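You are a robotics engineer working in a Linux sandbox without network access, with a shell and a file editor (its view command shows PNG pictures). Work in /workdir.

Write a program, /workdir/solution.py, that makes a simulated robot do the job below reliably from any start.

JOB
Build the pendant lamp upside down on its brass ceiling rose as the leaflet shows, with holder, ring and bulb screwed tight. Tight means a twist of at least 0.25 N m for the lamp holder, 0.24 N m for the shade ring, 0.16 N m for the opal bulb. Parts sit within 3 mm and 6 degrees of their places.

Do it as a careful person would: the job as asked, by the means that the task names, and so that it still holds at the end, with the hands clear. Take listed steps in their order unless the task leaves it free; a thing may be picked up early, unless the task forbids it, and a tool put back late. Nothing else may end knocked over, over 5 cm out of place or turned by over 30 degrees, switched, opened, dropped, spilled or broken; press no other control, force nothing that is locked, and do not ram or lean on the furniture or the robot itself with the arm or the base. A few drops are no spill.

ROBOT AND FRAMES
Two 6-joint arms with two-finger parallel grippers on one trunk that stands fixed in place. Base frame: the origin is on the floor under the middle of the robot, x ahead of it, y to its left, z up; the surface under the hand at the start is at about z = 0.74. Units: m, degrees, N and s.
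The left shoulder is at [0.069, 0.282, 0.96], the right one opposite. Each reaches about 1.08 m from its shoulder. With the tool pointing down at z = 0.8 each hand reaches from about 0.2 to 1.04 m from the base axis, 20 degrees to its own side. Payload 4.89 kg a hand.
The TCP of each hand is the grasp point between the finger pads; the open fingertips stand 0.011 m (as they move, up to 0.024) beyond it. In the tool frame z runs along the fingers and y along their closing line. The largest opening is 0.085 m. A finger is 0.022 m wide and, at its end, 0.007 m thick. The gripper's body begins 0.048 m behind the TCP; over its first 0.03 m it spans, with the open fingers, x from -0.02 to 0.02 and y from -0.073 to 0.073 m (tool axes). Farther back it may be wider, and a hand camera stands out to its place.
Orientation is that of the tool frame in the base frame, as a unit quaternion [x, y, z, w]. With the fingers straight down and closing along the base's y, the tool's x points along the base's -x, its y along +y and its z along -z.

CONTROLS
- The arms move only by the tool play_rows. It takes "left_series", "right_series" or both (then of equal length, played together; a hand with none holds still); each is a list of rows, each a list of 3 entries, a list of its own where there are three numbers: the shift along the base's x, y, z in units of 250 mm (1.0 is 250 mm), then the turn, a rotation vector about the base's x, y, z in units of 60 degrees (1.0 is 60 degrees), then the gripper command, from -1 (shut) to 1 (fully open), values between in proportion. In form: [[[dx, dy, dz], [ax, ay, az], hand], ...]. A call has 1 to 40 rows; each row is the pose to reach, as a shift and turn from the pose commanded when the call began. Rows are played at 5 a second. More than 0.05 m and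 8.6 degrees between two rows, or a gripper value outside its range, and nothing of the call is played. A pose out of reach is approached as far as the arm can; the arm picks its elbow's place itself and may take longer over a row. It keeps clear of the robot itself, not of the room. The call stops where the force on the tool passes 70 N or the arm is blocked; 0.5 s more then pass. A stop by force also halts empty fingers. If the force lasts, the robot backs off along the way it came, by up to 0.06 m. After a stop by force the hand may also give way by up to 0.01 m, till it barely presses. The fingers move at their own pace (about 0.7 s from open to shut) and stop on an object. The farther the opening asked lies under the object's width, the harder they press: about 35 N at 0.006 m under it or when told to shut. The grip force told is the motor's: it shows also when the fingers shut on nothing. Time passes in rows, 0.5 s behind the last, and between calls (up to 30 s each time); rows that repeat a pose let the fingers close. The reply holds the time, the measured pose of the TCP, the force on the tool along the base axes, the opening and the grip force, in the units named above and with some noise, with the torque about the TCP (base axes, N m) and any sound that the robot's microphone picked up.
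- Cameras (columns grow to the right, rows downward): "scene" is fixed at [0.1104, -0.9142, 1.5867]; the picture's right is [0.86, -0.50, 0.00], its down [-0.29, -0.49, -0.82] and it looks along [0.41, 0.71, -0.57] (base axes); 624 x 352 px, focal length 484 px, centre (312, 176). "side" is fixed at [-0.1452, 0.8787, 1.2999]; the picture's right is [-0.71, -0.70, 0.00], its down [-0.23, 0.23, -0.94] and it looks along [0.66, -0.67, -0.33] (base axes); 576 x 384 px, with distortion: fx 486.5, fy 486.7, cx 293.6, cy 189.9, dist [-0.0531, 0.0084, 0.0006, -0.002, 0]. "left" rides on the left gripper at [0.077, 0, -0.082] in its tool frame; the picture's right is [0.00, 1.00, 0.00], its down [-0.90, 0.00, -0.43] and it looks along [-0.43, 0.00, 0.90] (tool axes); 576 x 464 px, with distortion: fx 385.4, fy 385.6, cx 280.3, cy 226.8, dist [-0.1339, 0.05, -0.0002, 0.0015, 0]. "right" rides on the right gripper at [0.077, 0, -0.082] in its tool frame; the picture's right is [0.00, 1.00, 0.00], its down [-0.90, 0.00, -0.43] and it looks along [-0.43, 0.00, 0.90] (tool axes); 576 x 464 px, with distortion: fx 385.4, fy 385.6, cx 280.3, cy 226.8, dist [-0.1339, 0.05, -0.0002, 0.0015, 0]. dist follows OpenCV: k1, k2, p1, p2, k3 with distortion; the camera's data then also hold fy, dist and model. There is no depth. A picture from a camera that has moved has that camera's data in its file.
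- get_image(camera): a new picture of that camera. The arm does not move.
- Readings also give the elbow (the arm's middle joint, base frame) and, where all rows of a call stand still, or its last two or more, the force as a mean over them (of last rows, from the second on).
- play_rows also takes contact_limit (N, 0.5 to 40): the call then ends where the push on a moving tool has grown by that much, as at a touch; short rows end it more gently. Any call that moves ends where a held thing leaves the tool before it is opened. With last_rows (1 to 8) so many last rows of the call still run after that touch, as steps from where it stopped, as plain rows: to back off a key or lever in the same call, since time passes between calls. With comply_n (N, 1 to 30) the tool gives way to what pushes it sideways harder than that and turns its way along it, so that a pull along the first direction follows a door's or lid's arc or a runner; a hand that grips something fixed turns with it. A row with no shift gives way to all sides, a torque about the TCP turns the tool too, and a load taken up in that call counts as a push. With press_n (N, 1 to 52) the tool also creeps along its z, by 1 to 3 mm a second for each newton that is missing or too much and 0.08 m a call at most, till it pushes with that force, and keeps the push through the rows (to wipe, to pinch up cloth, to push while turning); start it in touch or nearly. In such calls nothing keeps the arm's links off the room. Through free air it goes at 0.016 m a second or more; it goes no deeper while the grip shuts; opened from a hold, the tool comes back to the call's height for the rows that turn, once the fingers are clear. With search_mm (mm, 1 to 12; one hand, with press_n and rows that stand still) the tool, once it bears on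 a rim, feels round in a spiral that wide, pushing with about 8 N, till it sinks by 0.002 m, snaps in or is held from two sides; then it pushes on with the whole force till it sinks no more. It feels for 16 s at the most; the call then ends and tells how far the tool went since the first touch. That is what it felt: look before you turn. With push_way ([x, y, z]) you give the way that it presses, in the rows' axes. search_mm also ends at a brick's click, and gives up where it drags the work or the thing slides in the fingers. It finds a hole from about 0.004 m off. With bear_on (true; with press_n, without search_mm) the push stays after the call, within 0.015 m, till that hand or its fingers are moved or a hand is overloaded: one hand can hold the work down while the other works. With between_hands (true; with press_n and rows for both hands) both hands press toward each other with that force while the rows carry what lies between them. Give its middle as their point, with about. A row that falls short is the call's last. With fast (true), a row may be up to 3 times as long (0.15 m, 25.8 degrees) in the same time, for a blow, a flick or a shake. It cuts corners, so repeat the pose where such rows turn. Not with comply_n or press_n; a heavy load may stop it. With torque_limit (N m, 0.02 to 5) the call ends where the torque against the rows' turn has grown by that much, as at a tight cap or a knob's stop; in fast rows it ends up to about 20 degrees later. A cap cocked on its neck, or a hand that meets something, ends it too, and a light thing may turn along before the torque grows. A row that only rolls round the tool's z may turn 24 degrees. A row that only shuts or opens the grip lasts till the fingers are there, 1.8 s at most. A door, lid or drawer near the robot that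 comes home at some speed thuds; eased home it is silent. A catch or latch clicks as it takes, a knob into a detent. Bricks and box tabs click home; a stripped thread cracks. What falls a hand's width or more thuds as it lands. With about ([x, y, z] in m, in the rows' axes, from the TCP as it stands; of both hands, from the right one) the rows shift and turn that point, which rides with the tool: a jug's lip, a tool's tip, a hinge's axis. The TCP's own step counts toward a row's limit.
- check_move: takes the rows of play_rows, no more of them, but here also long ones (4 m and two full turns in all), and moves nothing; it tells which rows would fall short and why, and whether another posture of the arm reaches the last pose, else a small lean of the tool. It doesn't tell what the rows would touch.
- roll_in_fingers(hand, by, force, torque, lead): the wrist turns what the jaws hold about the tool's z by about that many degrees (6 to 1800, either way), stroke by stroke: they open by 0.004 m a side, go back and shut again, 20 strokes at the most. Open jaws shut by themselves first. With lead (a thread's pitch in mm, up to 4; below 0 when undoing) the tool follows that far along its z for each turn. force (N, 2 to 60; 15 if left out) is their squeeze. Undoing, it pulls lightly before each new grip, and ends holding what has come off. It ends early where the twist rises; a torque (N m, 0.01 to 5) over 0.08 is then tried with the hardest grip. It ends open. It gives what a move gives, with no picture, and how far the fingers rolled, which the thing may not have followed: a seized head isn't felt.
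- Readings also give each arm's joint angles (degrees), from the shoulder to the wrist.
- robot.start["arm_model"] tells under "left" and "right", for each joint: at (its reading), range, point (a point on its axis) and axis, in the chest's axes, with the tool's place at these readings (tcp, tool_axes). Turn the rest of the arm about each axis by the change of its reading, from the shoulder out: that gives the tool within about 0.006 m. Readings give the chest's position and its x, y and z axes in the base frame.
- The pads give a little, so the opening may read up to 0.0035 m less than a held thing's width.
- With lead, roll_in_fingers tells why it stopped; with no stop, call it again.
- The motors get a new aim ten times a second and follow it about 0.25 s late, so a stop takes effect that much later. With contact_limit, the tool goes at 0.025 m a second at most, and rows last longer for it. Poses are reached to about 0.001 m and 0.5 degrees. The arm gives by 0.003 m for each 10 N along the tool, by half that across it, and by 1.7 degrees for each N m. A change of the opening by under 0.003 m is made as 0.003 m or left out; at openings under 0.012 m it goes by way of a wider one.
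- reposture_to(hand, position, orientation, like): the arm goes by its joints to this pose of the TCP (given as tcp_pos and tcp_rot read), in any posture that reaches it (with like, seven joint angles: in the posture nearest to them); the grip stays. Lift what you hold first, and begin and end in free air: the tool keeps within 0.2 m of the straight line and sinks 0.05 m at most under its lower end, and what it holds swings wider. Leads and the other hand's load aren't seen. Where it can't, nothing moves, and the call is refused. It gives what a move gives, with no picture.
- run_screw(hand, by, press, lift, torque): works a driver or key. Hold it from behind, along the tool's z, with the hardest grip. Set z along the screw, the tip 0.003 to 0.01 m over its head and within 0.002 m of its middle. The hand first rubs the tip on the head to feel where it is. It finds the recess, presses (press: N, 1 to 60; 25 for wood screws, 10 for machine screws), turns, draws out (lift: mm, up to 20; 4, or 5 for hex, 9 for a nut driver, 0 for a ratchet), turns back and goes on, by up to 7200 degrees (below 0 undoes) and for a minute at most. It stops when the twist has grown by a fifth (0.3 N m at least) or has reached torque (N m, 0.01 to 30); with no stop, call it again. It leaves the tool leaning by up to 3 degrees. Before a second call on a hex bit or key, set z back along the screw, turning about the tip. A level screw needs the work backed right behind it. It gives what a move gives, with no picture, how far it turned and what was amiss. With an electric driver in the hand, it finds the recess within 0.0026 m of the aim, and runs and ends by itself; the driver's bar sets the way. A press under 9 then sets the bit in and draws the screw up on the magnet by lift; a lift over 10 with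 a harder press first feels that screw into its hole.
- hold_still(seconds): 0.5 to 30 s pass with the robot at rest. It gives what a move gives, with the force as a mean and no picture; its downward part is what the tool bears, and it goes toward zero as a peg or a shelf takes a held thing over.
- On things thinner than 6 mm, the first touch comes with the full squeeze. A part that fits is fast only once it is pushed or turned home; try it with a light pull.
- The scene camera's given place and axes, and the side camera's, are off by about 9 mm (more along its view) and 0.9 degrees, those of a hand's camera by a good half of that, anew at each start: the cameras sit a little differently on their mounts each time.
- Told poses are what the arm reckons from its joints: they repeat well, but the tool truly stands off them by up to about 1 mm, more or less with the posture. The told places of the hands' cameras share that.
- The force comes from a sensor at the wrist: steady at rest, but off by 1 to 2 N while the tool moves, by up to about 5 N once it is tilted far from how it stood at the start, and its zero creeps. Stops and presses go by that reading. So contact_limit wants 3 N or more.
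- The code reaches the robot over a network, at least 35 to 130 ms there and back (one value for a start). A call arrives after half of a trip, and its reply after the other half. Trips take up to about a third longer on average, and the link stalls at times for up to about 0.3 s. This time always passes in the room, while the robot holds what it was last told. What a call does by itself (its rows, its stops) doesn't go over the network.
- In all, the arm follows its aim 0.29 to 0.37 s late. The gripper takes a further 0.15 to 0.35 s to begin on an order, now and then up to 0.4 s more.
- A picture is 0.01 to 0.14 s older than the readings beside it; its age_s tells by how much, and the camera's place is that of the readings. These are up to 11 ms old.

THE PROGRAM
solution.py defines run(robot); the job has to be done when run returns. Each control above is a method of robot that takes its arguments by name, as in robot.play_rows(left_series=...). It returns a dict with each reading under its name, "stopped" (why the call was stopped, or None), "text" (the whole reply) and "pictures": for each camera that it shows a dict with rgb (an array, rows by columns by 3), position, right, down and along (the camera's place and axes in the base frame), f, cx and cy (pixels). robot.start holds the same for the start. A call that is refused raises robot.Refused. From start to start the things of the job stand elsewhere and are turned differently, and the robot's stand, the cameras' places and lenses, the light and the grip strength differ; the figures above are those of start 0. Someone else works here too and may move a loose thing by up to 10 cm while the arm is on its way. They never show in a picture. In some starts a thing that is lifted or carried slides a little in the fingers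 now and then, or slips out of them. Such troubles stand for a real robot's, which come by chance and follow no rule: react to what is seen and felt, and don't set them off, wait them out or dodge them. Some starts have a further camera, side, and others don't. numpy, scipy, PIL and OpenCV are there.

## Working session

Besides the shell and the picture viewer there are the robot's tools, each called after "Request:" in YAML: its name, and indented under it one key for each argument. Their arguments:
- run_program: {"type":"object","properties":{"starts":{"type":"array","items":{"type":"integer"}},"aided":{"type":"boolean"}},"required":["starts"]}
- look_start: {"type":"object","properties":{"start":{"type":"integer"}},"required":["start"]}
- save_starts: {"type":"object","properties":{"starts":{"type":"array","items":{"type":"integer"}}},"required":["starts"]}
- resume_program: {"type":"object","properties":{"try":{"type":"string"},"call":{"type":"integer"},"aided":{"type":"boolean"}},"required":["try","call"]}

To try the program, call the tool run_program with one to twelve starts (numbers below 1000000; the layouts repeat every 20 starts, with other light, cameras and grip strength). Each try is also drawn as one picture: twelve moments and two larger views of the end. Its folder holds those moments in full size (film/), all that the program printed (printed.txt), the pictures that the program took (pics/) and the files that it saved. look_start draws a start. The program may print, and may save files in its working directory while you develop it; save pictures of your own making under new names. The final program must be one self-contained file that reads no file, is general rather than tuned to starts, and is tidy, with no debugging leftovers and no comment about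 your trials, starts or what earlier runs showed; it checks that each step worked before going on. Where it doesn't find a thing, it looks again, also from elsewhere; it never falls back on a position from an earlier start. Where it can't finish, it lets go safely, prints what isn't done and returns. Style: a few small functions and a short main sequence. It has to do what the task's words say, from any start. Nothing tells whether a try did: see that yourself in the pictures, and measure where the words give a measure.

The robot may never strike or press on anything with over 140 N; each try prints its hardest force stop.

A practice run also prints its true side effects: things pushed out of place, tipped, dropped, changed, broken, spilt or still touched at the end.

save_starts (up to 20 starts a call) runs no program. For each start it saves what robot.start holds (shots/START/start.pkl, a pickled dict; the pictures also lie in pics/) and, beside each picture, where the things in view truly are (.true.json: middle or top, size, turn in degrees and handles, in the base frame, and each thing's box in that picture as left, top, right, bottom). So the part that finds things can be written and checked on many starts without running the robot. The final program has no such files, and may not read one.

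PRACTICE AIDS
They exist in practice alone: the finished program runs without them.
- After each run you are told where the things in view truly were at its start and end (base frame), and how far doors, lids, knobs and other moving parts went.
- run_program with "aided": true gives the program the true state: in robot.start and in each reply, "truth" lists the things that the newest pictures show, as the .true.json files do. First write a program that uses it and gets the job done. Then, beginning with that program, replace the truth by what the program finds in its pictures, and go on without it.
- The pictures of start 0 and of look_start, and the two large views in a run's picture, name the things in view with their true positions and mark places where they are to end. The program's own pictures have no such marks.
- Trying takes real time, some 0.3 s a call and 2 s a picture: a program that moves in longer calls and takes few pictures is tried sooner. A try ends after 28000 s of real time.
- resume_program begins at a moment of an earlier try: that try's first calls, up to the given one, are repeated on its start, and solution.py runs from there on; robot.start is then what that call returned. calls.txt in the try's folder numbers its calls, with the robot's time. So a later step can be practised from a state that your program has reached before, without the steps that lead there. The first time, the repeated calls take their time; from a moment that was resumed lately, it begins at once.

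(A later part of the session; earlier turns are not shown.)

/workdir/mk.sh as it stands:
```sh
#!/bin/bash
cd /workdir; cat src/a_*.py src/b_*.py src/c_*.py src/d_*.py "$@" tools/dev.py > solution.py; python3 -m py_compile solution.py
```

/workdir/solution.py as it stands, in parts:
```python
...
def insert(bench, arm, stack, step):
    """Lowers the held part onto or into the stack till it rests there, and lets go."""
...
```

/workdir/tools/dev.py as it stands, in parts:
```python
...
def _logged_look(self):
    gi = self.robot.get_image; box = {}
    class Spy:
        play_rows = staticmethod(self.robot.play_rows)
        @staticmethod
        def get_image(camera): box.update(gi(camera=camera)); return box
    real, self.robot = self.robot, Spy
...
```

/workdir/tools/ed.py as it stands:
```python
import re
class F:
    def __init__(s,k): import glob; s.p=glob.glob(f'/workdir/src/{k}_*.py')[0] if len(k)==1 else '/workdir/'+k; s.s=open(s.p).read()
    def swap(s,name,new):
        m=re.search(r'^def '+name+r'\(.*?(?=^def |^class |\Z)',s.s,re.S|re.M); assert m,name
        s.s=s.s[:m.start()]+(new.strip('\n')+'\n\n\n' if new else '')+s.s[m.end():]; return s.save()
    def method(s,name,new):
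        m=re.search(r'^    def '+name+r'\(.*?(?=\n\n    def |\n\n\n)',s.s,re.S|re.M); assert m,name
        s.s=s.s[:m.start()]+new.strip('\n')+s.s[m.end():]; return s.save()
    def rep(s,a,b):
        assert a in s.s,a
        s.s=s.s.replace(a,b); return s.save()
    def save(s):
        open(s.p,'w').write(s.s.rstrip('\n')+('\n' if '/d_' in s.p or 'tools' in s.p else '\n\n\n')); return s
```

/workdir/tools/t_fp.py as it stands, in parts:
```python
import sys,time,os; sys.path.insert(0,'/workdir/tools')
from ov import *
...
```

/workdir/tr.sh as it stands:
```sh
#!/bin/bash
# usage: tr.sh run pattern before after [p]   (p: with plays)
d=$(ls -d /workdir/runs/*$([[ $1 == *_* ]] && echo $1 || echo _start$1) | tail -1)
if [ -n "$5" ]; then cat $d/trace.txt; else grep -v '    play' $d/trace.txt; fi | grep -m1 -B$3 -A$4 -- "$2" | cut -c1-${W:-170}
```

Request:
run_program:
  starts: [142,143,144,145,154,160]

```text
start 142: the program crashed; ended at 6 s after 3 calls; force stops 0; side effects: none; picture: runs/058_start142/film.png
truly, at the start (base frame, m): brass ceiling rose middle [0.674, -0.086, 0.789], turned 144.0 degrees; brass collar middle [0.61, 0.134, 0.748], turned -145.0 degrees; walnut sleeve middle [0.76, 0.263, 0.757], turned -13.0 degrees; knurled spacer middle [0.711, 0.205, 0.747], turned 9.0 degrees; brass gallery middle [0.769, 0.402, 0.75], turned -70.0 degrees; shade gasket middle [0.884, 0.228, 0.757], turned -88.0 degrees; shade gasket middle [0.887, 0.136, 0.757], turned -88.0 degrees; green glass shade middle [0.834, -0.35, 0.764], turned 135.0 degrees; lamp holder middle [0.767, 0.07, 0.768], turned 41.0 degrees; shade ring middle [0.865, 0.019, 0.747], turned -170.0 degrees; opal bulb middle [0.835, -0.104, 0.761], turned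 -4.0 degrees; bulb holder middle [0.665, -0.26, 0.752], turned -90.0 degrees
truly, at the end (base frame, m): brass ceiling rose middle [0.674, -0.086, 0.789], turned 144.0 degrees; brass collar middle [0.61, 0.134, 0.748], turned -145.0 degrees; walnut sleeve middle [0.76, 0.263, 0.757], turned -13.0 degrees; knurled spacer middle [0.711, 0.205, 0.747], turned 9.0 degrees; brass gallery middle [0.769, 0.402, 0.75], turned -70.0 degrees; shade gasket middle [0.884, 0.228, 0.757], turned -88.0 degrees; shade gasket middle [0.887, 0.136, 0.757], turned -88.0 degrees; green glass shade middle [0.834, -0.35, 0.764], turned 135.0 degrees; lamp holder middle [0.767, 0.07, 0.768], turned 41.0 degrees; shade ring middle [0.865, 0.019, 0.747], turned -170.0 degrees; opal bulb middle [0.835, -0.104, 0.761], turned -4.0 degrees; gasket holder middle [0.885, 0.182, 0.747], turned -88.0 degrees; bulb holder middle [0.665, -0.26, 0.752], turned -90.0 degrees
Traceback (most recent call last):
  File "solution.py", line 1331, in run
    _run(robot)
    ~~~~^^^^^^^
  File "solution.py", line 1268, in run
    if persist(bench, get_bearings) and persist(bench, find_rose):
       ~~~~~~~^^^^^^^^^^^^^^^^^^^^^
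  File "solution.py", line 1259, in persist
    task(bench, *details)
    ~~~~^^^^^^^^^^^^^^^^^
  File "solution.py", line 1315, in g
    r = f(*a, **k)
  File "solution.py", line 776, in get_bearings
    views = bench.survey(arm, sweep)
  File "solution.py", line 718, in survey
    views.append(arm.look())
                 ~~~~~~~~^^
  File "solution.py", line 1288, in _logged_look
    try: v = _look(self)
             ~~~~~^^^^^^
  File "solution.py", line 654, in look
    self.stay()
    ~~~~~~~~~^^
  File "solution.py", line 624, in stay
    return self.play([(np.zeros(3), np.zeros(3))] * rows, **options)
           ~~~~~~~~~^^^^^^^^^^^^^^^^^^^^^^^^^^^^^^^^^^^^^^^^^^^^^^^^
  File "solution.py", line 1304, in _logged_play
    r = _play(self, steps, **o); NOW[0] = self.reply['t']; CALLS[0] += 1
  File "solution.py", line 577, in play
    self.note(self.robot.play_rows(**{f"{self.side}_series": rows}, **options))
              ^^^^^^^^^^^^^^^^^^^^
AttributeError: type object 'Spy' has no attribute 'play_rows'

start 143: the program crashed; ended at 7 s after 3 calls; force stops 0; side effects: none; picture: runs/058_start143/film.png
truly, at the start (base frame, m): brass ceiling rose middle [0.744, 0.062, 0.789], turned -100.0 degrees; brass collar middle [0.868, 0.211, 0.748], turned 37.0 degrees; walnut sleeve middle [0.754, 0.272, 0.757], turned 164.0 degrees; knurled spacer middle [0.607, 0.228, 0.747], turned 69.0 degrees; brass gallery middle [0.919, 0.026, 0.75], turned -158.0 degrees; shade gasket middle [0.911, 0.392, 0.757], turned -105.0 degrees; shade gasket middle [0.887, 0.303, 0.757], turned -105.0 degrees; green glass shade middle [0.808, -0.246, 0.764], turned 176.0 degrees; lamp holder middle [0.672, 0.387, 0.768], turned -110.0 degrees; shade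 ring middle [0.607, 0.002, 0.747], turned -55.0 degrees; opal bulb middle [0.679, -0.275, 0.761], turned 1.0 degrees; bulb holder middle [0.665, -0.16, 0.752], turned -90.0 degrees
truly, at the end (base frame, m): brass ceiling rose middle [0.744, 0.062, 0.789], turned -100.0 degrees; brass collar middle [0.868, 0.211, 0.748], turned 37.0 degrees; walnut sleeve middle [0.754, 0.272, 0.757], turned 164.0 degrees; knurled spacer middle [0.607, 0.228, 0.747], turned 69.0 degrees; brass gallery middle [0.919, 0.026, 0.75], turned -158.0 degrees; shade gasket middle [0.911, 0.392, 0.757], turned -105.0 degrees; shade gasket middle [0.887, 0.303, 0.757], turned -105.0 degrees; green glass shade middle [0.808, -0.246, 0.764], turned 176.0 degrees; lamp holder middle [0.672, 0.387, 0.768], turned -110.0 degrees; shade ring middle [0.607, 0.002, 0.747], turned -55.0 degrees; opal bulb middle [0.679, -0.275, 0.761], turned 1.0 degrees; gasket holder middle [0.899, 0.348, 0.747], turned -105.0 degrees
Traceback (most recent call last):
  File "solution.py", line 1331, in run
    _run(robot)
    ~~~~^^^^^^^
  File "solution.py", line 1268, in run
    if persist(bench, get_bearings) and persist(bench, find_rose):
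       ~~~~~~~^^^^^^^^^^^^^^^^^^^^^
  File "solution.py", line 1259, in persist
    task(bench, *details)
    ~~~~^^^^^^^^^^^^^^^^^
  File "solution.py", line 1315, in g
    r = f(*a, **k)
  File "solution.py", line 776, in get_bearings
    views = bench.survey(arm, sweep)
  File "solution.py", line 718, in survey
    views.append(arm.look())
                 ~~~~~~~~^^
  File "solution.py", line 1288, in _logged_look
    try: v = _look(self)
             ~~~~~^^^^^^
  File "solution.py", line 654, in look
    self.stay()
    ~~~~~~~~~^^
  File "solution.py", line 624, in stay
    return self.play([(np.zeros(3), np.zeros(3))] * rows, **options)
           ~~~~~~~~~^^^^^^^^^^^^^^^^^^^^^^^^^^^^^^^^^^^^^^^^^^^^^^^^
  File "solution.py", line 1304, in _logged_play
    r = _play(self, steps, **o); NOW[0] = self.reply['t']; CALLS[0] += 1
  File "solution.py", line 577, in play
    self.note(self.robot.play_rows(**{f"{self.side}_series": rows}, **options))
              ^^^^^^^^^^^^^^^^^^^^
AttributeError: type object 'Spy' has no attribute 'play_rows'

start 144: the program crashed; ended at 7 s after 3 calls; force stops 0; side effects: none; picture: runs/058_start144/film.png
truly, at the start (base frame, m): brass ceiling rose middle [0.8, 0.097, 0.789], turned 76.0 degrees; brass collar middle [0.916, -0.001, 0.748], turned -107.0 degrees; walnut sleeve middle [0.97, 0.313, 0.757], turned 48.0 degrees; knurled spacer middle [0.636, 0.323, 0.747], turned -32.0 degrees; brass gallery middle [0.683, 0.237, 0.75], turned 3.0 degrees; shade gasket middle [0.888, 0.347, 0.757], turned -96.0 degrees; shade gasket middle [0.879, 0.256, 0.757], turned -96.0 degrees; green glass shade middle [0.809, -0.168, 0.764], turned 87.0 degrees; lamp holder middle [0.59, 0.193, 0.768],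 turned -175.0 degrees; shade ring middle [0.923, 0.159, 0.747], turned 62.0 degrees; opal bulb middle [0.642, 0.026, 0.76], turned 68.0 degrees; bulb holder middle [0.665, -0.21, 0.752], turned -90.0 degrees
truly, at the end (base frame, m): brass ceiling rose middle [0.8, 0.097, 0.789], turned 76.0 degrees; brass collar middle [0.916, -0.001, 0.748], turned -107.0 degrees; walnut sleeve middle [0.97, 0.313, 0.757], turned 48.0 degrees; knurled spacer middle [0.636, 0.323, 0.747], turned -32.0 degrees; brass gallery middle [0.683, 0.237, 0.75], turned 3.0 degrees; shade gasket middle [0.888, 0.347, 0.757], turned -96.0 degrees; shade gasket middle [0.879, 0.256, 0.757], turned -96.0 degrees; green glass shade middle [0.809, -0.168, 0.764], turned 87.0 degrees; lamp holder middle [0.59, 0.193, 0.768], turned -175.0 degrees; shade ring middle [0.923, 0.159, 0.747], turned 62.0 degrees; opal bulb middle [0.642, 0.026, 0.76], turned 68.0 degrees; gasket holder middle [0.883, 0.301, 0.747], turned -96.0 degrees
Traceback (most recent call last):
  File "solution.py", line 1331, in run
    _run(robot)
    ~~~~^^^^^^^
  File "solution.py", line 1268, in run
    if persist(bench, get_bearings) and persist(bench, find_rose):
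       ~~~~~~~^^^^^^^^^^^^^^^^^^^^^
  File "solution.py", line 1259, in persist
    task(bench, *details)
    ~~~~^^^^^^^^^^^^^^^^^
  File "solution.py", line 1315, in g
    r = f(*a, **k)
  File "solution.py", line 776, in get_bearings
    views = bench.survey(arm, sweep)
  File "solution.py", line 718, in survey
    views.append(arm.look())
                 ~~~~~~~~^^
  File "solution.py", line 1288, in _logged_look
    try: v = _look(self)
             ~~~~~^^^^^^
  File "solution.py", line 654, in look
    self.stay()
    ~~~~~~~~~^^
  File "solution.py", line 624, in stay
    return self.play([(np.zeros(3), np.zeros(3))] * rows, **options)
           ~~~~~~~~~^^^^^^^^^^^^^^^^^^^^^^^^^^^^^^^^^^^^^^^^^^^^^^^^
  File "solution.py", line 1304, in _logged_play
    r = _play(self, steps, **o); NOW[0] = self.reply['t']; CALLS[0] += 1
  File "solution.py", line 577, in play
    self.note(self.robot.play_rows(**{f"{self.side}_series": rows}, **options))
              ^^^^^^^^^^^^^^^^^^^^
AttributeError: type object 'Spy' has no attribute 'play_rows'

start 145: the program crashed; ended at 7 s after 3 calls; force stops 0; side effects: none; picture: runs/058_start145/film.png
truly, at the start (base frame, m): brass ceiling rose middle [0.526, -0.074, 0.789], turned -25.0 degrees; brass collar middle [0.667, 0.034, 0.748], turned -116.0 degrees; walnut sleeve middle [0.532, 0.247, 0.757], turned -3.0 degrees; knurled spacer middle [0.558, 0.327, 0.747], turned 31.0 degrees; brass gallery middle [0.505, 0.395, 0.75], turned -168.0 degrees; shade gasket middle [0.795, 0.314, 0.757], turned -60.0 degrees; shade gasket middle [0.841, 0.235, 0.757], turned -60.0 degrees; green glass shade middle [0.794, -0.202, 0.764], turned -120.0 degrees; lamp holder middle [0.649, 0.46,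 0.768], turned -136.0 degrees; shade ring middle [0.828, 0.055, 0.747], turned 45.0 degrees; opal bulb middle [0.616, -0.291, 0.761], turned 102.0 degrees; bulb holder middle [0.565, -0.21, 0.752], turned -90.0 degrees
truly, at the end (base frame, m): brass ceiling rose middle [0.526, -0.074, 0.789], turned -25.0 degrees; brass collar middle [0.667, 0.034, 0.748], turned -116.0 degrees; walnut sleeve middle [0.532, 0.247, 0.757], turned -3.0 degrees; knurled spacer middle [0.558, 0.327, 0.747], turned 31.0 degrees; brass gallery middle [0.505, 0.395, 0.75], turned -168.0 degrees; shade gasket middle [0.795, 0.314, 0.757], turned -60.0 degrees; shade gasket middle [0.841, 0.235, 0.757], turned -60.0 degrees; green glass shade middle [0.794, -0.202, 0.764], turned -120.0 degrees; lamp holder middle [0.649, 0.46, 0.768], turned -136.0 degrees; shade ring middle [0.828, 0.055, 0.747], turned 45.0 degrees; opal bulb middle [0.616, -0.291, 0.761], turned 102.0 degrees; gasket holder middle [0.818, 0.274, 0.747], turned -60.0 degrees; bulb holder middle [0.565, -0.21, 0.752], turned -90.0 degrees
Traceback (most recent call last):
  File "solution.py", line 1331, in run
    _run(robot)
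    ~~~~^^^^^^^
  File "solution.py", line 1268, in run
    if persist(bench, get_bearings) and persist(bench, find_rose):
       ~~~~~~~^^^^^^^^^^^^^^^^^^^^^
  File "solution.py", line 1259, in persist
    task(bench, *details)
    ~~~~^^^^^^^^^^^^^^^^^
  File "solution.py", line 1315, in g
    r = f(*a, **k)
  File "solution.py", line 776, in get_bearings
    views = bench.survey(arm, sweep)
  File "solution.py", line 718, in survey
    views.append(arm.look())
                 ~~~~~~~~^^
  File "solution.py", line 1288, in _logged_look
    try: v = _look(self)
             ~~~~~^^^^^^
  File "solution.py", line 654, in look
    self.stay()
    ~~~~~~~~~^^
  File "solution.py", line 624, in stay
    return self.play([(np.zeros(3), np.zeros(3))] * rows, **options)
           ~~~~~~~~~^^^^^^^^^^^^^^^^^^^^^^^^^^^^^^^^^^^^^^^^^^^^^^^^
  File "solution.py", line 1304, in _logged_play
    r = _play(self, steps, **o); NOW[0] = self.reply['t']; CALLS[0] += 1
  File "solution.py", line 577, in play
    self.note(self.robot.play_rows(**{f"{self.side}_series": rows}, **options))
              ^^^^^^^^^^^^^^^^^^^^
AttributeError: type object 'Spy' has no attribute 'play_rows'

start 154: the program crashed; ended at 7 s after 3 calls; force stops 0; side effects: none; picture: runs/058_start154/film.png
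truly, at the start (base frame, m): brass ceiling rose middle [0.8, -0.007, 0.789], turned 2.0 degrees; brass collar middle [0.598, 0.125, 0.748], turned 112.0 degrees; walnut sleeve middle [0.605, -0.174, 0.757], turned -152.0 degrees; knurled spacer middle [0.65, 0.23, 0.747], turned -61.0 degrees; brass gallery middle [0.581, 0.23, 0.75], turned 108.0 degrees; shade gasket middle [0.835, 0.205, 0.757], turned -110.0 degrees; shade gasket middle [0.805, 0.118, 0.757], turned -110.0 degrees; green glass shade middle [0.826, -0.268, 0.764], turned 92.0 degrees; lamp holder middle [0.691, 0.082, 0.768], turned -117.0 degrees; shade ring middle [0.684, -0.152, 0.747], turned 108.0 degrees; opal bulb middle [0.684, -0.034, 0.761], turned 72.0 degrees; bulb holder middle [0.615, -0.31, 0.752], turned -90.0 degrees; gasket holder middle [0.82, 0.162, 0.747], turned -110.0 degrees
truly, at the end (base frame, m): brass ceiling rose middle [0.8, -0.007, 0.789], turned 2.0 degrees; brass collar middle [0.598, 0.125, 0.748], turned 112.0 degrees; walnut sleeve middle [0.605, -0.174, 0.757], turned -152.0 degrees; knurled spacer middle [0.65, 0.23, 0.747], turned -61.0 degrees; brass gallery middle [0.581, 0.23, 0.75], turned 108.0 degrees; shade gasket middle [0.835, 0.205, 0.757], turned -110.0 degrees; shade gasket middle [0.805, 0.118, 0.757], turned -110.0 degrees; green glass shade middle [0.826, -0.268, 0.764], turned 92.0 degrees; lamp holder middle [0.691, 0.082, 0.768], turned -117.0 degrees; shade ring middle [0.684, -0.152, 0.747], turned 108.0 degrees; opal bulb middle [0.684, -0.034, 0.761], turned 72.0 degrees; gasket holder middle [0.82, 0.162, 0.747], turned -110.0 degrees; bulb holder middle [0.615, -0.31, 0.752], turned -90.0 degrees
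Traceback (most recent call last):
  File "solution.py", line 1331, in run
    _run(robot)
    ~~~~^^^^^^^
  File "solution.py", line 1268, in run
    if persist(bench, get_bearings) and persist(bench, find_rose):
       ~~~~~~~^^^^^^^^^^^^^^^^^^^^^
  File "solution.py", line 1259, in persist
    task(bench, *details)
    ~~~~^^^^^^^^^^^^^^^^^
  File "solution.py", line 1315, in g
    r = f(*a, **k)
  File "solution.py", line 776, in get_bearings
    views = bench.survey(arm, sweep)
  File "solution.py", line 718, in survey
    views.append(arm.look())
                 ~~~~~~~~^^
  File "solution.py", line 1288, in _logged_look
    try: v = _look(self)
             ~~~~~^^^^^^
  File "solution.py", line 654, in look
    self.stay()
    ~~~~~~~~~^^
  File "solution.py", line 624, in stay
    return self.play([(np.zeros(3), np.zeros(3))] * rows, **options)
           ~~~~~~~~~^^^^^^^^^^^^^^^^^^^^^^^^^^^^^^^^^^^^^^^^^^^^^^^^
  File "solution.py", line 1304, in _logged_play
    r = _play(self, steps, **o); NOW[0] = self.reply['t']; CALLS[0] += 1
  File "solution.py", line 577, in play
    self.note(self.robot.play_rows(**{f"{self.side}_series": rows}, **options))
              ^^^^^^^^^^^^^^^^^^^^
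AttributeError: type object 'Spy' has no attribute 'play_rows'

start 160: the program crashed; ended at 8 s after 3 calls; force stops 0; side effects: none; picture: runs/058_start160/film.png
truly, at the start (base frame, m): brass ceiling rose middle [0.707, -0.061, 0.789], turned -17.0 degrees; brass collar middle [0.547, 0.011, 0.748], turned 63.0 degrees; walnut sleeve middle [0.784, 0.295, 0.757], turned -116.0 degrees; knurled spacer middle [0.641, 0.339, 0.747], turned -71.0 degrees; brass gallery middle [0.633, 0.101, 0.75], turned -91.0 degrees; shade gasket middle [0.793, 0.188, 0.757], turned -110.0 degrees; shade gasket middle [0.761, 0.101, 0.757], turned -110.0 degrees; green glass shade middle [0.734, -0.273, 0.764], turned -11.0 degrees; lamp holder middle [0.59, 0.266, 0.768], turned 88.0 degrees; shade ring middle [0.532, 0.115, 0.747], turned -116.0 degrees; opal bulb middle [0.535, -0.22, 0.761], turned -105.0 degrees; gasket holder middle [0.777, 0.144, 0.747], turned -110.0 degrees; bulb holder middle [0.565, -0.31, 0.752], turned -90.0 degrees
truly, at the end (base frame, m): brass ceiling rose middle [0.707, -0.061, 0.789], turned -17.0 degrees; brass collar middle [0.547, 0.011, 0.748], turned 63.0 degrees; walnut sleeve middle [0.784, 0.295, 0.757], turned -116.0 degrees; knurled spacer middle [0.641, 0.339, 0.747], turned -71.0 degrees; brass gallery middle [0.633, 0.101, 0.75], turned -91.0 degrees; shade gasket middle [0.793, 0.188, 0.757], turned -110.0 degrees; shade gasket middle [0.761, 0.101, 0.757], turned -110.0 degrees; green glass shade middle [0.734, -0.273, 0.764], turned -11.0 degrees; lamp holder middle [0.59, 0.266, 0.768], turned 88.0 degrees; shade ring middle [0.532, 0.115, 0.747], turned -116.0 degrees; opal bulb middle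 [0.535, -0.22, 0.761], turned -105.0 degrees; gasket holder middle [0.777, 0.144, 0.747], turned -110.0 degrees; bulb holder middle [0.565, -0.31, 0.752], turned -90.0 degrees
Traceback (most recent call last):
  File "solution.py", line 1331, in run
    _run(robot)
    ~~~~^^^^^^^
  File "solution.py", line 1268, in run
    if persist(bench, get_bearings) and persist(bench, find_rose):
       ~~~~~~~^^^^^^^^^^^^^^^^^^^^^
  File "solution.py", line 1259, in persist
    task(bench, *details)
    ~~~~^^^^^^^^^^^^^^^^^
  File "solution.py", line 1315, in g
    r = f(*a, **k)
  File "solution.py", line 776, in get_bearings
    views = bench.survey(arm, sweep)
  File "solution.py", line 718, in survey
    views.append(arm.look())
                 ~~~~~~~~^^
  File "solution.py", line 1288, in _logged_look
    try: v = _look(self)
             ~~~~~^^^^^^
  File "solution.py", line 654, in look
    self.stay()
    ~~~~~~~~~^^
  File "solution.py", line 624, in stay
    return self.play([(np.zeros(3), np.zeros(3))] * rows, **options)
           ~~~~~~~~~^^^^^^^^^^^^^^^^^^^^^^^^^^^^^^^^^^^^^^^^^^^^^^^^
  File "solution.py", line 1304, in _logged_play
    r = _play(self, steps, **o); NOW[0] = self.reply['t']; CALLS[0] += 1
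  File "solution.py", line 577, in play
    self.note(self.robot.play_rows(**{f"{self.side}_series": rows}, **options))
              ^^^^^^^^^^^^^^^^^^^^
AttributeError: type object 'Spy' has no attribute 'play_rows'
```

```bash
cd /workdir && python3 - <<'E'
import sys; sys.path.insert(0,'/workdir/tools')
from ed import F
F('tools/dev.py').rep("""    class Spy:
        @staticmethod
""","""    class Spy:
        play_rows = staticmethod(self.robot.play_rows)
        @staticmethod
""")
E
./mk.sh && grep -n -A6 'class Spy' solution.py
```

```text
1284:    class Spy:
1285-        play_rows = staticmethod(self.robot.play_rows)
1286-        @staticmethod
1287-        def get_image(camera): box.update(gi(camera=camera)); return box
1288-    real, self.robot = self.robot, Spy
1289-    try: v = _look(self)
1290-    finally: self.robot = real
```

Request:
run_program:
  starts: [154]

```text
start 154: the program ran to its end; ended at 1149 s after 668 calls; force stops 0; side effects: none; picture: runs/059_start154/film.png
truly, at the start (base frame, m): brass ceiling rose middle [0.8, -0.007, 0.789], turned 2.0 degrees; brass collar middle [0.598, 0.125, 0.748], turned 112.0 degrees; walnut sleeve middle [0.605, -0.174, 0.757], turned -152.0 degrees; knurled spacer middle [0.65, 0.23, 0.747], turned -61.0 degrees; brass gallery middle [0.581, 0.23, 0.75], turned 108.0 degrees; shade gasket middle [0.835, 0.205, 0.757], turned -110.0 degrees; shade gasket middle [0.805, 0.118, 0.757], turned -110.0 degrees; green glass shade middle [0.826, -0.268, 0.764], turned 92.0 degrees; lamp holder middle [0.691, 0.082, 0.768], turned -117.0 degrees; shade ring middle [0.684, -0.152, 0.747], turned 108.0 degrees; opal bulb middle [0.684, -0.034, 0.761], turned 72.0 degrees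; bulb holder middle [0.615, -0.31, 0.752], turned -90.0 degrees; gasket holder middle [0.82, 0.162, 0.747], turned -110.0 degrees
truly, at the end (base frame, m): brass ceiling rose middle [0.791, 0.0, 0.789], turned -57.0 degrees; brass collar middle [0.791, 0.0, 0.77], turned 48.0 degrees; walnut sleeve middle [0.79, 0.0, 0.795], turned 166.0 degrees; knurled spacer middle [0.791, 0.0, 0.819], turned 174.0 degrees; brass gallery middle [0.791, 0.0, 0.836], turned 28.0 degrees; shade gasket middle [0.79, 0.0, 0.864], turned 167.0 degrees; shade gasket middle [0.79, 0.0, 0.856], turned -173.0 degrees; green glass shade middle [0.79, 0.0, 0.882], turned 61.0 degrees; lamp holder middle [0.791, 0.0, 0.857], turned 162.0 degrees; shade ring middle [0.791, 0.0, 0.873], turned 54.0 degrees; opal bulb middle [0.791, 0.0, 0.904], turned 157.0 degrees; bulb holder middle [0.614, -0.31, 0.752], turned -90.0 degrees
The lamp is built.
```

Request:
run_program:
  starts: [142,143,144,145,160,146,147,148]

```text
start 142: the program ran to its end; ended at 1338 s after 818 calls; force stops 0; side effects: none; picture: runs/060_start142/film.png
truly, at the start (base frame, m): brass ceiling rose middle [0.674, -0.086, 0.789], turned 144.0 degrees; brass collar middle [0.61, 0.134, 0.748], turned -145.0 degrees; walnut sleeve middle [0.76, 0.263, 0.757], turned -13.0 degrees; knurled spacer middle [0.711, 0.205, 0.747], turned 9.0 degrees; brass gallery middle [0.769, 0.402, 0.75], turned -70.0 degrees; shade gasket middle [0.884, 0.228, 0.757], turned -88.0 degrees; shade gasket middle [0.887, 0.136, 0.757], turned -88.0 degrees; green glass shade middle [0.834, -0.35, 0.764], turned 135.0 degrees; lamp holder middle [0.767, 0.07, 0.768], turned 41.0 degrees; shade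 ring middle [0.865, 0.019, 0.747], turned -170.0 degrees; opal bulb middle [0.835, -0.104, 0.761], turned -4.0 degrees; bulb holder middle [0.665, -0.26, 0.752], turned -90.0 degrees
truly, at the end (base frame, m): brass ceiling rose middle [0.67, -0.066, 0.789], turned 9.0 degrees; brass collar middle [0.67, -0.066, 0.77], turned 65.0 degrees; walnut sleeve middle [0.671, -0.066, 0.795], turned 179.0 degrees; knurled spacer middle [0.671, -0.066, 0.819], turned -136.0 degrees; brass gallery middle [0.67, -0.066, 0.836], turned 107.0 degrees; shade gasket middle [0.67, -0.066, 0.864], turned 163.0 degrees; shade gasket middle [0.669, -0.066, 0.856], turned 167.0 degrees; green glass shade middle [0.67, -0.065, 0.882], turned 71.0 degrees; lamp holder middle [0.67, -0.066, 0.857], turned -122.0 degrees; shade ring middle [0.67, -0.066, 0.873], turned 91.0 degrees; opal bulb middle [0.67, -0.066, 0.904], turned 146.0 degrees; bulb holder middle [0.664, -0.26, 0.752], turned -90.0 degrees
The lamp is built.

start 143: the program ran to its end; ended at 1235 s after 752 calls; force stops 0; side effects: none; picture: runs/060_start143/film.png
truly, at the start (base frame, m): brass ceiling rose middle [0.744, 0.062, 0.789], turned -100.0 degrees; brass collar middle [0.868, 0.211, 0.748], turned 37.0 degrees; walnut sleeve middle [0.754, 0.272, 0.757], turned 164.0 degrees; knurled spacer middle [0.607, 0.228, 0.747], turned 69.0 degrees; brass gallery middle [0.919, 0.026, 0.75], turned -158.0 degrees; shade gasket middle [0.911, 0.392, 0.757], turned -105.0 degrees; shade gasket middle [0.887, 0.303, 0.757], turned -105.0 degrees; green glass shade middle [0.808, -0.246, 0.764], turned 176.0 degrees; lamp holder middle [0.672, 0.387, 0.768], turned -110.0 degrees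; shade ring middle [0.607, 0.002, 0.747], turned -55.0 degrees; opal bulb middle [0.679, -0.275, 0.761], turned 1.0 degrees; bulb holder middle [0.665, -0.16, 0.752], turned -90.0 degrees
truly, at the end (base frame, m): brass ceiling rose middle [0.734, 0.051, 0.789], turned -168.0 degrees; brass collar middle [0.734, 0.051, 0.77], turned -82.0 degrees; walnut sleeve middle [0.733, 0.052, 0.795], turned 88.0 degrees; knurled spacer middle [0.734, 0.052, 0.819], turned -31.0 degrees; brass gallery middle [0.734, 0.052, 0.836], turned 142.0 degrees; shade gasket middle [0.734, 0.052, 0.864], turned 165.0 degrees; shade gasket middle [0.732, 0.052, 0.856], turned 171.0 degrees; green glass shade middle [0.732, 0.052, 0.882], turned 122.0 degrees; lamp holder middle [0.734, 0.051, 0.857], turned 129.0 degrees; shade ring middle [0.734, 0.051, 0.873], turned -145.0 degrees; opal bulb middle [0.734, 0.051, 0.904], turned 160.0 degrees
The lamp is built.

start 144: the program ran to its end; ended at 1184 s after 686 calls; force stops 0; side effects: none; picture: runs/060_start144/film.png
truly, at the start (base frame, m): brass ceiling rose middle [0.8, 0.097, 0.789], turned 76.0 degrees; brass collar middle [0.916, -0.001, 0.748], turned -107.0 degrees; walnut sleeve middle [0.97, 0.313, 0.757], turned 48.0 degrees; knurled spacer middle [0.636, 0.323, 0.747], turned -32.0 degrees; brass gallery middle [0.683, 0.237, 0.75], turned 3.0 degrees; shade gasket middle [0.888, 0.347, 0.757], turned -96.0 degrees; shade gasket middle [0.879, 0.256, 0.757], turned -96.0 degrees; green glass shade middle [0.809, -0.168, 0.764], turned 87.0 degrees; lamp holder middle [0.59, 0.193, 0.768], turned -175.0 degrees; shade ring middle [0.923, 0.159, 0.747], turned 62.0 degrees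; opal bulb middle [0.642, 0.026, 0.76], turned 68.0 degrees; bulb holder middle [0.665, -0.21, 0.752], turned -90.0 degrees
truly, at the end (base frame, m): brass ceiling rose middle [0.77, 0.07, 0.789], turned 52.0 degrees; brass collar middle [0.77, 0.07, 0.77], turned -131.0 degrees; walnut sleeve middle [0.769, 0.07, 0.795], turned 14.0 degrees; knurled spacer middle [0.769, 0.07, 0.819], turned -66.0 degrees; brass gallery middle [0.769, 0.07, 0.836], turned -42.0 degrees; shade gasket middle [0.769, 0.07, 0.864], turned -134.0 degrees; shade gasket middle [0.769, 0.07, 0.856], turned -122.0 degrees; green glass shade middle [0.769, 0.07, 0.882], turned 75.0 degrees; lamp holder middle [0.77, 0.07, 0.857], turned 139.0 degrees; shade ring middle [0.77, 0.07, 0.873], turned 46.0 degrees; opal bulb middle [0.77, 0.07, 0.904], turned -167.0 degrees
The lamp is built.

start 145: the program ran to its end; ended at 1253 s after 718 calls; force stops 0; side effects: none; picture: runs/060_start145/film.png
truly, at the start (base frame, m): brass ceiling rose middle [0.526, -0.074, 0.789], turned -25.0 degrees; brass collar middle [0.667, 0.034, 0.748], turned -116.0 degrees; walnut sleeve middle [0.532, 0.247, 0.757], turned -3.0 degrees; knurled spacer middle [0.558, 0.327, 0.747], turned 31.0 degrees; brass gallery middle [0.505, 0.395, 0.75], turned -168.0 degrees; shade gasket middle [0.795, 0.314, 0.757], turned -60.0 degrees; shade gasket middle [0.841, 0.235, 0.757], turned -60.0 degrees; green glass shade middle [0.794, -0.202, 0.764], turned -120.0 degrees; lamp holder middle [0.649, 0.46, 0.768], turned -136.0 degrees; shade ring middle [0.828, 0.055, 0.747], turned 45.0 degrees; opal bulb middle [0.616, -0.291, 0.761], turned 102.0 degrees; bulb holder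 middle [0.565, -0.21, 0.752], turned -90.0 degrees
truly, at the end (base frame, m): brass ceiling rose middle [0.513, -0.066, 0.789], turned -86.0 degrees; brass collar middle [0.513, -0.066, 0.77], turned -178.0 degrees; walnut sleeve middle [0.513, -0.066, 0.795], turned -85.0 degrees; knurled spacer middle [0.513, -0.066, 0.819], turned -61.0 degrees; brass gallery middle [0.513, -0.066, 0.836], turned 91.0 degrees; shade gasket middle [0.514, -0.066, 0.864], turned 179.0 degrees; shade gasket middle [0.514, -0.066, 0.856], turned 179.0 degrees; green glass shade middle [0.512, -0.066, 0.882], turned -154.0 degrees; lamp holder middle [0.513, -0.066, 0.857], turned 92.0 degrees; shade ring middle [0.513, -0.066, 0.873], turned -46.0 degrees; opal bulb middle [0.513, -0.066, 0.904], turned 150.0 degrees; bulb holder middle [0.565, -0.21, 0.752], turned -90.0 degrees
Trouble: the left arm stopped in row 16 (left hand): the held thing left the tool; the commanded pose is now t
The lamp is built.

start 160: the program ran to its end; ended at 1358 s after 791 calls; force stops 0; side effects: none; picture: runs/060_start160/film.png
truly, at the start (base frame, m): brass ceiling rose middle [0.707, -0.061, 0.789], turned -17.0 degrees; brass collar middle [0.547, 0.011, 0.748], turned 63.0 degrees; walnut sleeve middle [0.784, 0.295, 0.757], turned -116.0 degrees; knurled spacer middle [0.641, 0.339, 0.747], turned -71.0 degrees; brass gallery middle [0.633, 0.101, 0.75], turned -91.0 degrees; shade gasket middle [0.793, 0.188, 0.757], turned -110.0 degrees; shade gasket middle [0.761, 0.101, 0.757], turned -110.0 degrees; green glass shade middle [0.734, -0.273, 0.764], turned -11.0 degrees; lamp holder middle [0.59, 0.266, 0.768], turned 88.0 degrees; shade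 ring middle [0.532, 0.115, 0.747], turned -116.0 degrees; opal bulb middle [0.535, -0.22, 0.761], turned -105.0 degrees; gasket holder middle [0.777, 0.144, 0.747], turned -110.0 degrees; bulb holder middle [0.565, -0.31, 0.752], turned -90.0 degrees
truly, at the end (base frame, m): brass ceiling rose middle [0.662, -0.068, 0.789], turned -92.0 degrees; brass collar middle [0.662, -0.068, 0.77], turned -23.0 degrees; walnut sleeve middle [0.662, -0.067, 0.795], turned 173.0 degrees; knurled spacer middle [0.661, -0.067, 0.819], turned -153.0 degrees; brass gallery middle [0.661, -0.067, 0.836], turned 179.0 degrees; shade gasket middle [0.663, -0.067, 0.864], turned 163.0 degrees; shade gasket middle [0.663, -0.066, 0.856], turned 62.0 degrees; green glass shade middle [0.661, -0.067, 0.882], turned -68.0 degrees; lamp holder middle [0.662, -0.068, 0.857], turned -36.0 degrees; shade ring middle [0.662, -0.068, 0.873], turned 148.0 degrees; opal bulb middle [0.662, -0.068, 0.904], turned -168.0 degrees; bulb holder middle [0.565, -0.31, 0.752], turned -90.0 degrees
Trouble: the left arm stopped in row 4 (left hand): the held thing left the tool; the commanded pose is now th
The lamp is built.

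start 146: the program ran to its end; ended at 1107 s after 673 calls; force stops 0; side effects: none; picture: runs/060_start146/film.png
truly, at the start (base frame, m): brass ceiling rose middle [0.629, 0.155, 0.789], turned 27.0 degrees; brass collar middle [0.748, 0.434, 0.748], turned -142.0 degrees; walnut sleeve middle [0.895, 0.422, 0.757], turned -107.0 degrees; knurled spacer middle [0.66, 0.324, 0.747], turned -87.0 degrees; brass gallery middle [0.771, 0.247, 0.75], turned 165.0 degrees; shade gasket middle [0.878, 0.282, 0.757], turned -89.0 degrees; shade gasket middle [0.88, 0.19, 0.757], turned -89.0 degrees; green glass shade middle [0.803, 0.033, 0.764], turned 93.0 degrees; lamp holder middle [0.783, 0.354, 0.768], turned -103.0 degrees; shade ring middle [0.904, -0.161, 0.747], turned 23.0 degrees; opal bulb middle [0.644, -0.048, 0.761], turned 174.0 degrees; bulb holder middle [0.665, -0.21, 0.752], turned -90.0 degrees
truly, at the end (base frame, m): brass ceiling rose middle [0.625, 0.154, 0.789], turned 5.0 degrees; brass collar middle [0.625, 0.154, 0.77], turned -158.0 degrees; walnut sleeve middle [0.625, 0.154, 0.795], turned -132.0 degrees; knurled spacer middle [0.625, 0.154, 0.819], turned -120.0 degrees; brass gallery middle [0.624, 0.154, 0.836], turned 117.0 degrees; shade gasket middle [0.624, 0.154, 0.864], turned -128.0 degrees; shade gasket middle [0.624, 0.153, 0.856], turned -136.0 degrees; green glass shade middle [0.624, 0.154, 0.882], turned 67.0 degrees; lamp holder middle [0.625, 0.154, 0.857], turned -153.0 degrees; shade ring middle [0.625, 0.154, 0.873], turned 18.0 degrees; opal bulb middle [0.625, 0.154, 0.904], turned -147.0 degrees
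The lamp is built.

start 147: the program ran to its end; ended at 1123 s after 683 calls; force stops 0; side effects: none; picture: runs/060_start147/film.png
truly, at the start (base frame, m): brass ceiling rose middle [0.783, -0.021, 0.789], turned 144.0 degrees; brass collar middle [0.75, 0.327, 0.748], turned 106.0 degrees; walnut sleeve middle [0.638, -0.133, 0.757], turned -72.0 degrees; knurled spacer middle [0.646, 0.223, 0.747], turned -91.0 degrees; brass gallery middle [0.594, 0.048, 0.75], turned -102.0 degrees; shade gasket middle [0.782, 0.216, 0.757], turned -76.0 degrees; shade gasket middle [0.804, 0.127, 0.757], turned -76.0 degrees; green glass shade middle [0.744, -0.286, 0.764], turned -72.0 degrees; lamp holder middle [0.536, 0.2, 0.768], turned 40.0 degrees; shade ring middle [0.577, -0.411, 0.747], turned 119.0 degrees; opal bulb middle [0.545, -0.121, 0.761], turned 155.0 degrees; bulb holder middle [0.565, -0.31, 0.752], turned -90.0 degrees; gasket holder middle [0.793, 0.171, 0.747], turned -76.0 degrees
truly, at the end (base frame, m): brass ceiling rose middle [0.781, -0.026, 0.789], turned 61.0 degrees; brass collar middle [0.781, -0.026, 0.77], turned 15.0 degrees; walnut sleeve middle [0.781, -0.026, 0.795], turned -169.0 degrees; knurled spacer middle [0.781, -0.026, 0.819], turned -155.0 degrees; brass gallery middle [0.781, -0.025, 0.836], turned -177.0 degrees; shade gasket middle [0.782, -0.026, 0.864], turned 170.0 degrees; shade gasket middle [0.78, -0.025, 0.856], turned 162.0 degrees; green glass shade middle [0.781, -0.026, 0.882], turned -126.0 degrees; lamp holder middle [0.781, -0.026, 0.857], turned -67.0 degrees; shade ring middle [0.781, -0.026, 0.873], turned 85.0 degrees; opal bulb middle [0.781, -0.026, 0.904],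 turned 157.0 degrees; bulb holder middle [0.565, -0.31, 0.752], turned -90.0 degrees
The lamp is built.

start 148: the program ran to its end; ended at 1234 s after 708 calls; force stops 0; side effects: none; picture: runs/060_start148/film.png
truly, at the start (base frame, m): brass ceiling rose middle [0.798, -0.01, 0.789], turned 102.0 degrees; brass collar middle [0.523, 0.237, 0.748], turned 150.0 degrees; walnut sleeve middle [0.501, 0.135, 0.757], turned 43.0 degrees; knurled spacer middle [0.57, 0.419, 0.747], turned -37.0 degrees; brass gallery middle [0.556, 0.009, 0.75], turned 42.0 degrees; shade gasket middle [0.671, 0.257, 0.757], turned -124.0 degrees; shade gasket middle [0.62, 0.181, 0.757], turned -124.0 degrees; green glass shade middle [0.732, -0.197, 0.764], turned 69.0 degrees; lamp holder middle [0.656, -0.04, 0.768], turned 152.0 degrees; shade ring middle [0.532, -0.091, 0.747], turned -80.0 degrees; opal bulb middle [0.499, -0.172, 0.761], turned 34.0 degrees; bulb holder middle [0.565, -0.21, 0.752], turned -90.0 degrees; gasket holder middle [0.646, 0.219, 0.747], turned -124.0 degrees
truly, at the end (base frame, m): brass ceiling rose middle [0.789, -0.035, 0.789], turned 39.0 degrees; brass collar middle [0.789, -0.034, 0.77], turned 59.0 degrees; walnut sleeve middle [0.789, -0.035, 0.795], turned -24.0 degrees; knurled spacer middle [0.788, -0.034, 0.819], turned -135.0 degrees; brass gallery middle [0.788, -0.034, 0.836], turned -31.0 degrees; shade gasket middle [0.788, -0.034, 0.864], turned 175.0 degrees; shade gasket middle [0.787, -0.035, 0.856], turned -174.0 degrees; green glass shade middle [0.788, -0.035, 0.882], turned 38.0 degrees; lamp holder middle [0.789, -0.035, 0.857], turned 76.0 degrees; shade ring middle [0.789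, -0.035, 0.873], turned -133.0 degrees; opal bulb middle [0.789, -0.035, 0.904], turned 31.0 degrees; bulb holder middle [0.564, -0.211, 0.752], turned -88.0 degrees
The lamp is built.
```

```bash
cd /workdir && for d in runs/059_* runs/060_*; do echo "$d mountNone=$(grep -c 'mount None' $d/trace.txt) search=$(grep -c 'searc=' $d/trace.txt) measNone=$(grep -c 'measure None' $d/trace.txt) recNone=$(grep -c 'recognise None' $d/trace.txt) picks=$(grep -c '>> pick' $d/trace.txt) holds=$(grep -c '  hold' $d/trace.txt) press_home=$(grep -c '>> press_home' $d/trace.txt) tighten=$(grep -c '>> tighten' $d/trace.txt) find_stack=$(grep -c '>> find_stack' $d/trace.txt) $(tail -1 $d/trace.txt)"; done; ./tr.sh 060_start142 '>> insert' 0 30 p | cut -c1-150
```

```text
runs/059_start154 mountNone=0 search=0 measNone=0 recNone=0 picks=11 holds=15 press_home=0 tighten=3 find_stack=0 1149 cpu 52
runs/060_start142 mountNone=0 search=0 measNone=0 recNone=0 picks=11 holds=15 press_home=0 tighten=4 find_stack=0 1338 cpu 52
runs/060_start143 mountNone=0 search=0 measNone=0 recNone=0 picks=11 holds=16 press_home=0 tighten=3 find_stack=0 1235 cpu 53
runs/060_start144 mountNone=0 search=0 measNone=3 recNone=0 picks=11 holds=15 press_home=0 tighten=3 find_stack=0 1184 cpu 57
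runs/060_start145 mountNone=0 search=0 measNone=3 recNone=0 picks=12 holds=15 press_home=0 tighten=3 find_stack=0 1253 cpu 60
runs/060_start146 mountNone=0 search=0 measNone=0 recNone=0 picks=11 holds=15 press_home=0 tighten=3 find_stack=0 1107 cpu 55
runs/060_start147 mountNone=0 search=0 measNone=0 recNone=0 picks=11 holds=15 press_home=0 tighten=3 find_stack=0 1123 cpu 53
runs/060_start148 mountNone=0 search=2 measNone=0 recNone=0 picks=11 holds=21 press_home=0 tighten=3 find_stack=0 1234 cpu 58
runs/060_start160 mountNone=0 search=0 measNone=3 recNone=0 picks=12 holds=15 press_home=0 tighten=3 find_stack=0 1358 cpu 107
147 >> insert left bulb
148     play 79  l [ 816.5 -107.8  917.2] tilt 40.0 F [ 0.3 -3.3  1.1] T 0.29 gap 46.9 21.1 w -141.0  
152     play 80  l [ 816.7 -108.   917.5] tilt 40.1 F [ 0.1 -3.3  1. ] T 0.3 gap 46.9 20.0 w -0.1  
155     play 81  l [ 660.1 -256.2  917.8] tilt 37.2 F [ 0.6 -2.6  0.3] T 0.18 gap 46.9 20.6 w 0.1  
156     play 82  l [ 660.  -256.3  917.8] tilt 37.2 F [ 1.  -2.6  0.1] T 0.17 gap 46.9 20.3 w 0.1  
160     play 83 conta=8 l [ 659.8 -256.6  836.7] tilt 37.2 F [ 0.9 -2.9  0.4] T 0.19 gap 46.9 20.5 w 0.1  
161     play 84  l [ 659.9 -256.6  837. ] tilt 37.2 F [ 0.8 -2.9  0.5] T 0.2 gap 46.9 20.4 w 0.1  
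161   look 16
161   hold <bulb [ 664.5 -260.3   38.6] ax [ 0.01 -0.01  1.  ] s0.91> 38
161   follow True <block [ 665.1 -260.1    0. ] s0.00>
162     play 86  l [ 659.8 -255.3  827.9] tilt 37.7 F [ 1.1 -3.5  0.5] T 0.23 gap 46.9 20.5 w 0.0  
163     play 87  l [ 659.7 -255.3  827.9] tilt 37.7 F [ 1.1 -3.4  0.6] T 0.23 gap 46.9 20.3 w 0.0  
164     play 88  l [ 659.  -256.3  827.8] tilt 37.7 F [ 0.9 -3.   1. ] T 0.19 gap 46.9 20.3 w 0.1  
164     play 89  l [ 659.5 -255.3  827.5] tilt 37.7 F [ 1.  -3.3  0.6] T 0.22 gap 46.9 21.0 w 0.0  
166     play 90 conta=4 l [ 659.8 -255.6  820.9] tilt 37.9 F [ 0.6 -2.7  0.4] T 0.2 gap 46.9 20.3 w 0.0 stop 5 (left): the force on the tool changed b
168     play 91 conta=4 l [ 659.9 -256.1  801.5] tilt 38.0 F [ 1.4 -3.1  2.6] T 0.18 gap 46.9 20.9 w 0.0  
169     play 92  l [ 659.9 -256.   800.5] tilt 38.0 F [ 1.4 -2.8  1.3] T 0.16 gap 62.5 0.2 w 0.0  
169   plan <bulb [ 664.7 -259.7    4. ] s0.00> right cost 1.1 [0. 0. 0.] [ 0.52 -2.57]
171     play 93  l [ 659.6 -255.9  885.1] tilt 38.0 F [ 1.  -2.6  0.7] T 0.16 gap 62.5 0.0 w 0.0  
176     play 94  l [ 479.6  479.9 1079.9] tilt 0.5 F [ 0.6 -0.1  0.1] T -0.01 gap 85.1 0.0 w -26.7  
179     play 95  r [ 664.8 -259.6  885.1] tilt 0.2 F [0.4 0.2 0.1] T 0.0 gap 60.5 0.2 w -2.2  
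181     play 96 conta=8 r [ 664.8 -259.2  873.6] tilt 0.2 F [-0.2 -0.1 -0.1] T 0.01 gap 60.5 0.1 w -2.3  
182     play 97  r [ 664.8 -259.2  873.6] tilt 0.2 F [-0.3  0.  -0.1] T 0.02 gap 60.5 0.0 w -2.3  
182   look 17
182   recognise <bulb [ 663.3 -259.2    4. ] s0.85> 0.98
182 >> fit_part collar
182   site [0. 0. 0.] <rose [673.7 -84.9   0. ] s0.91> {'collar': 228, 'ring': 217, 'sleeve': 359, 'spacer': 292, 'holder': 181, 'gasket': 376, 'galle
182 >> pick collar
182   plan <collar [609.6 134.5   0. ] s0.98> left cost 1.2 [-15.   0.   0.] [0.51 0.06]
184     play 99  r [ 665.3 -259.3  885.8] tilt 0.1 F [-0.5  0.5 -0.6] T -0.01 gap 60.5 0.0 w -2.2  
186     play 100  r [ 480.1 -479.5 1079.8] tilt 0.3 F [ 0.1  0.4 -0.4] T 0.01 gap 85.1 0.1 w 26.9  
```

```bash
cd /workdir && ls tools; cat tools/tw.py
```

```text
cache.py
cal_all.py
cal_data.py
cal_eval.py
cal_prep.py
cal_test.py
col.py
data.py
dev.py
ed.py
fin.py
geo.py
gp.py
lay.py
lib0.py
mkx.py
mont.py
ms.py
ov.py
raw.py
rel.py
summ.py
summ2.py
t1.py
t10.py
t2.py
t3.py
t4.py
t5.py
t6.py
t7.py
t8.py
t9.py
t_c.py
t_fp.py
t_g.py
t_h.py
t_r.py
truth.py
tt.py
tw.py
x_bulb.py
x_drop.py
x_hook.py
x_hook2.py
x_peek.py
x_res.py
x_rub.py
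x_shift.py
x_short.py
import sys,re,glob
for r in sys.argv[1:]:
  for f in sorted(glob.glob(f'/workdir/runs/{r}/trace.txt')):
    kind=None; rows=None; out=[]
    for l in open(f):
        if '>> screw' in l: kind=l.split()[-1]
        if '>> tighten' in l: rows=[]; out.append((kind,rows)); idle=0
        if 'look' in l: rows=None
        m=re.search(r'\[ *\S+ +\S+ +(\S+) *\] tilt.*F \[ *\S+ +\S+ +(\S+) *\] T (\S+) gap (\S+) (\S+)',l)
        if rows is not None and m:
            z,F,T,gap,sq=map(float,m.groups())
            if 'press=' in l: rows.append((z,F,T-idle,gap,sq))
            elif sq<3 and not rows: idle=T
    for k,R in out:
        if R: print(f.split('/')[-2][4:],k,'grip',R[0][4],'dz %.1f'%(R[-1][0]-R[0][0]),' '.join(f'{T*100:.0f}/{F:.0f}' for z,F,T,g,s in R))
```

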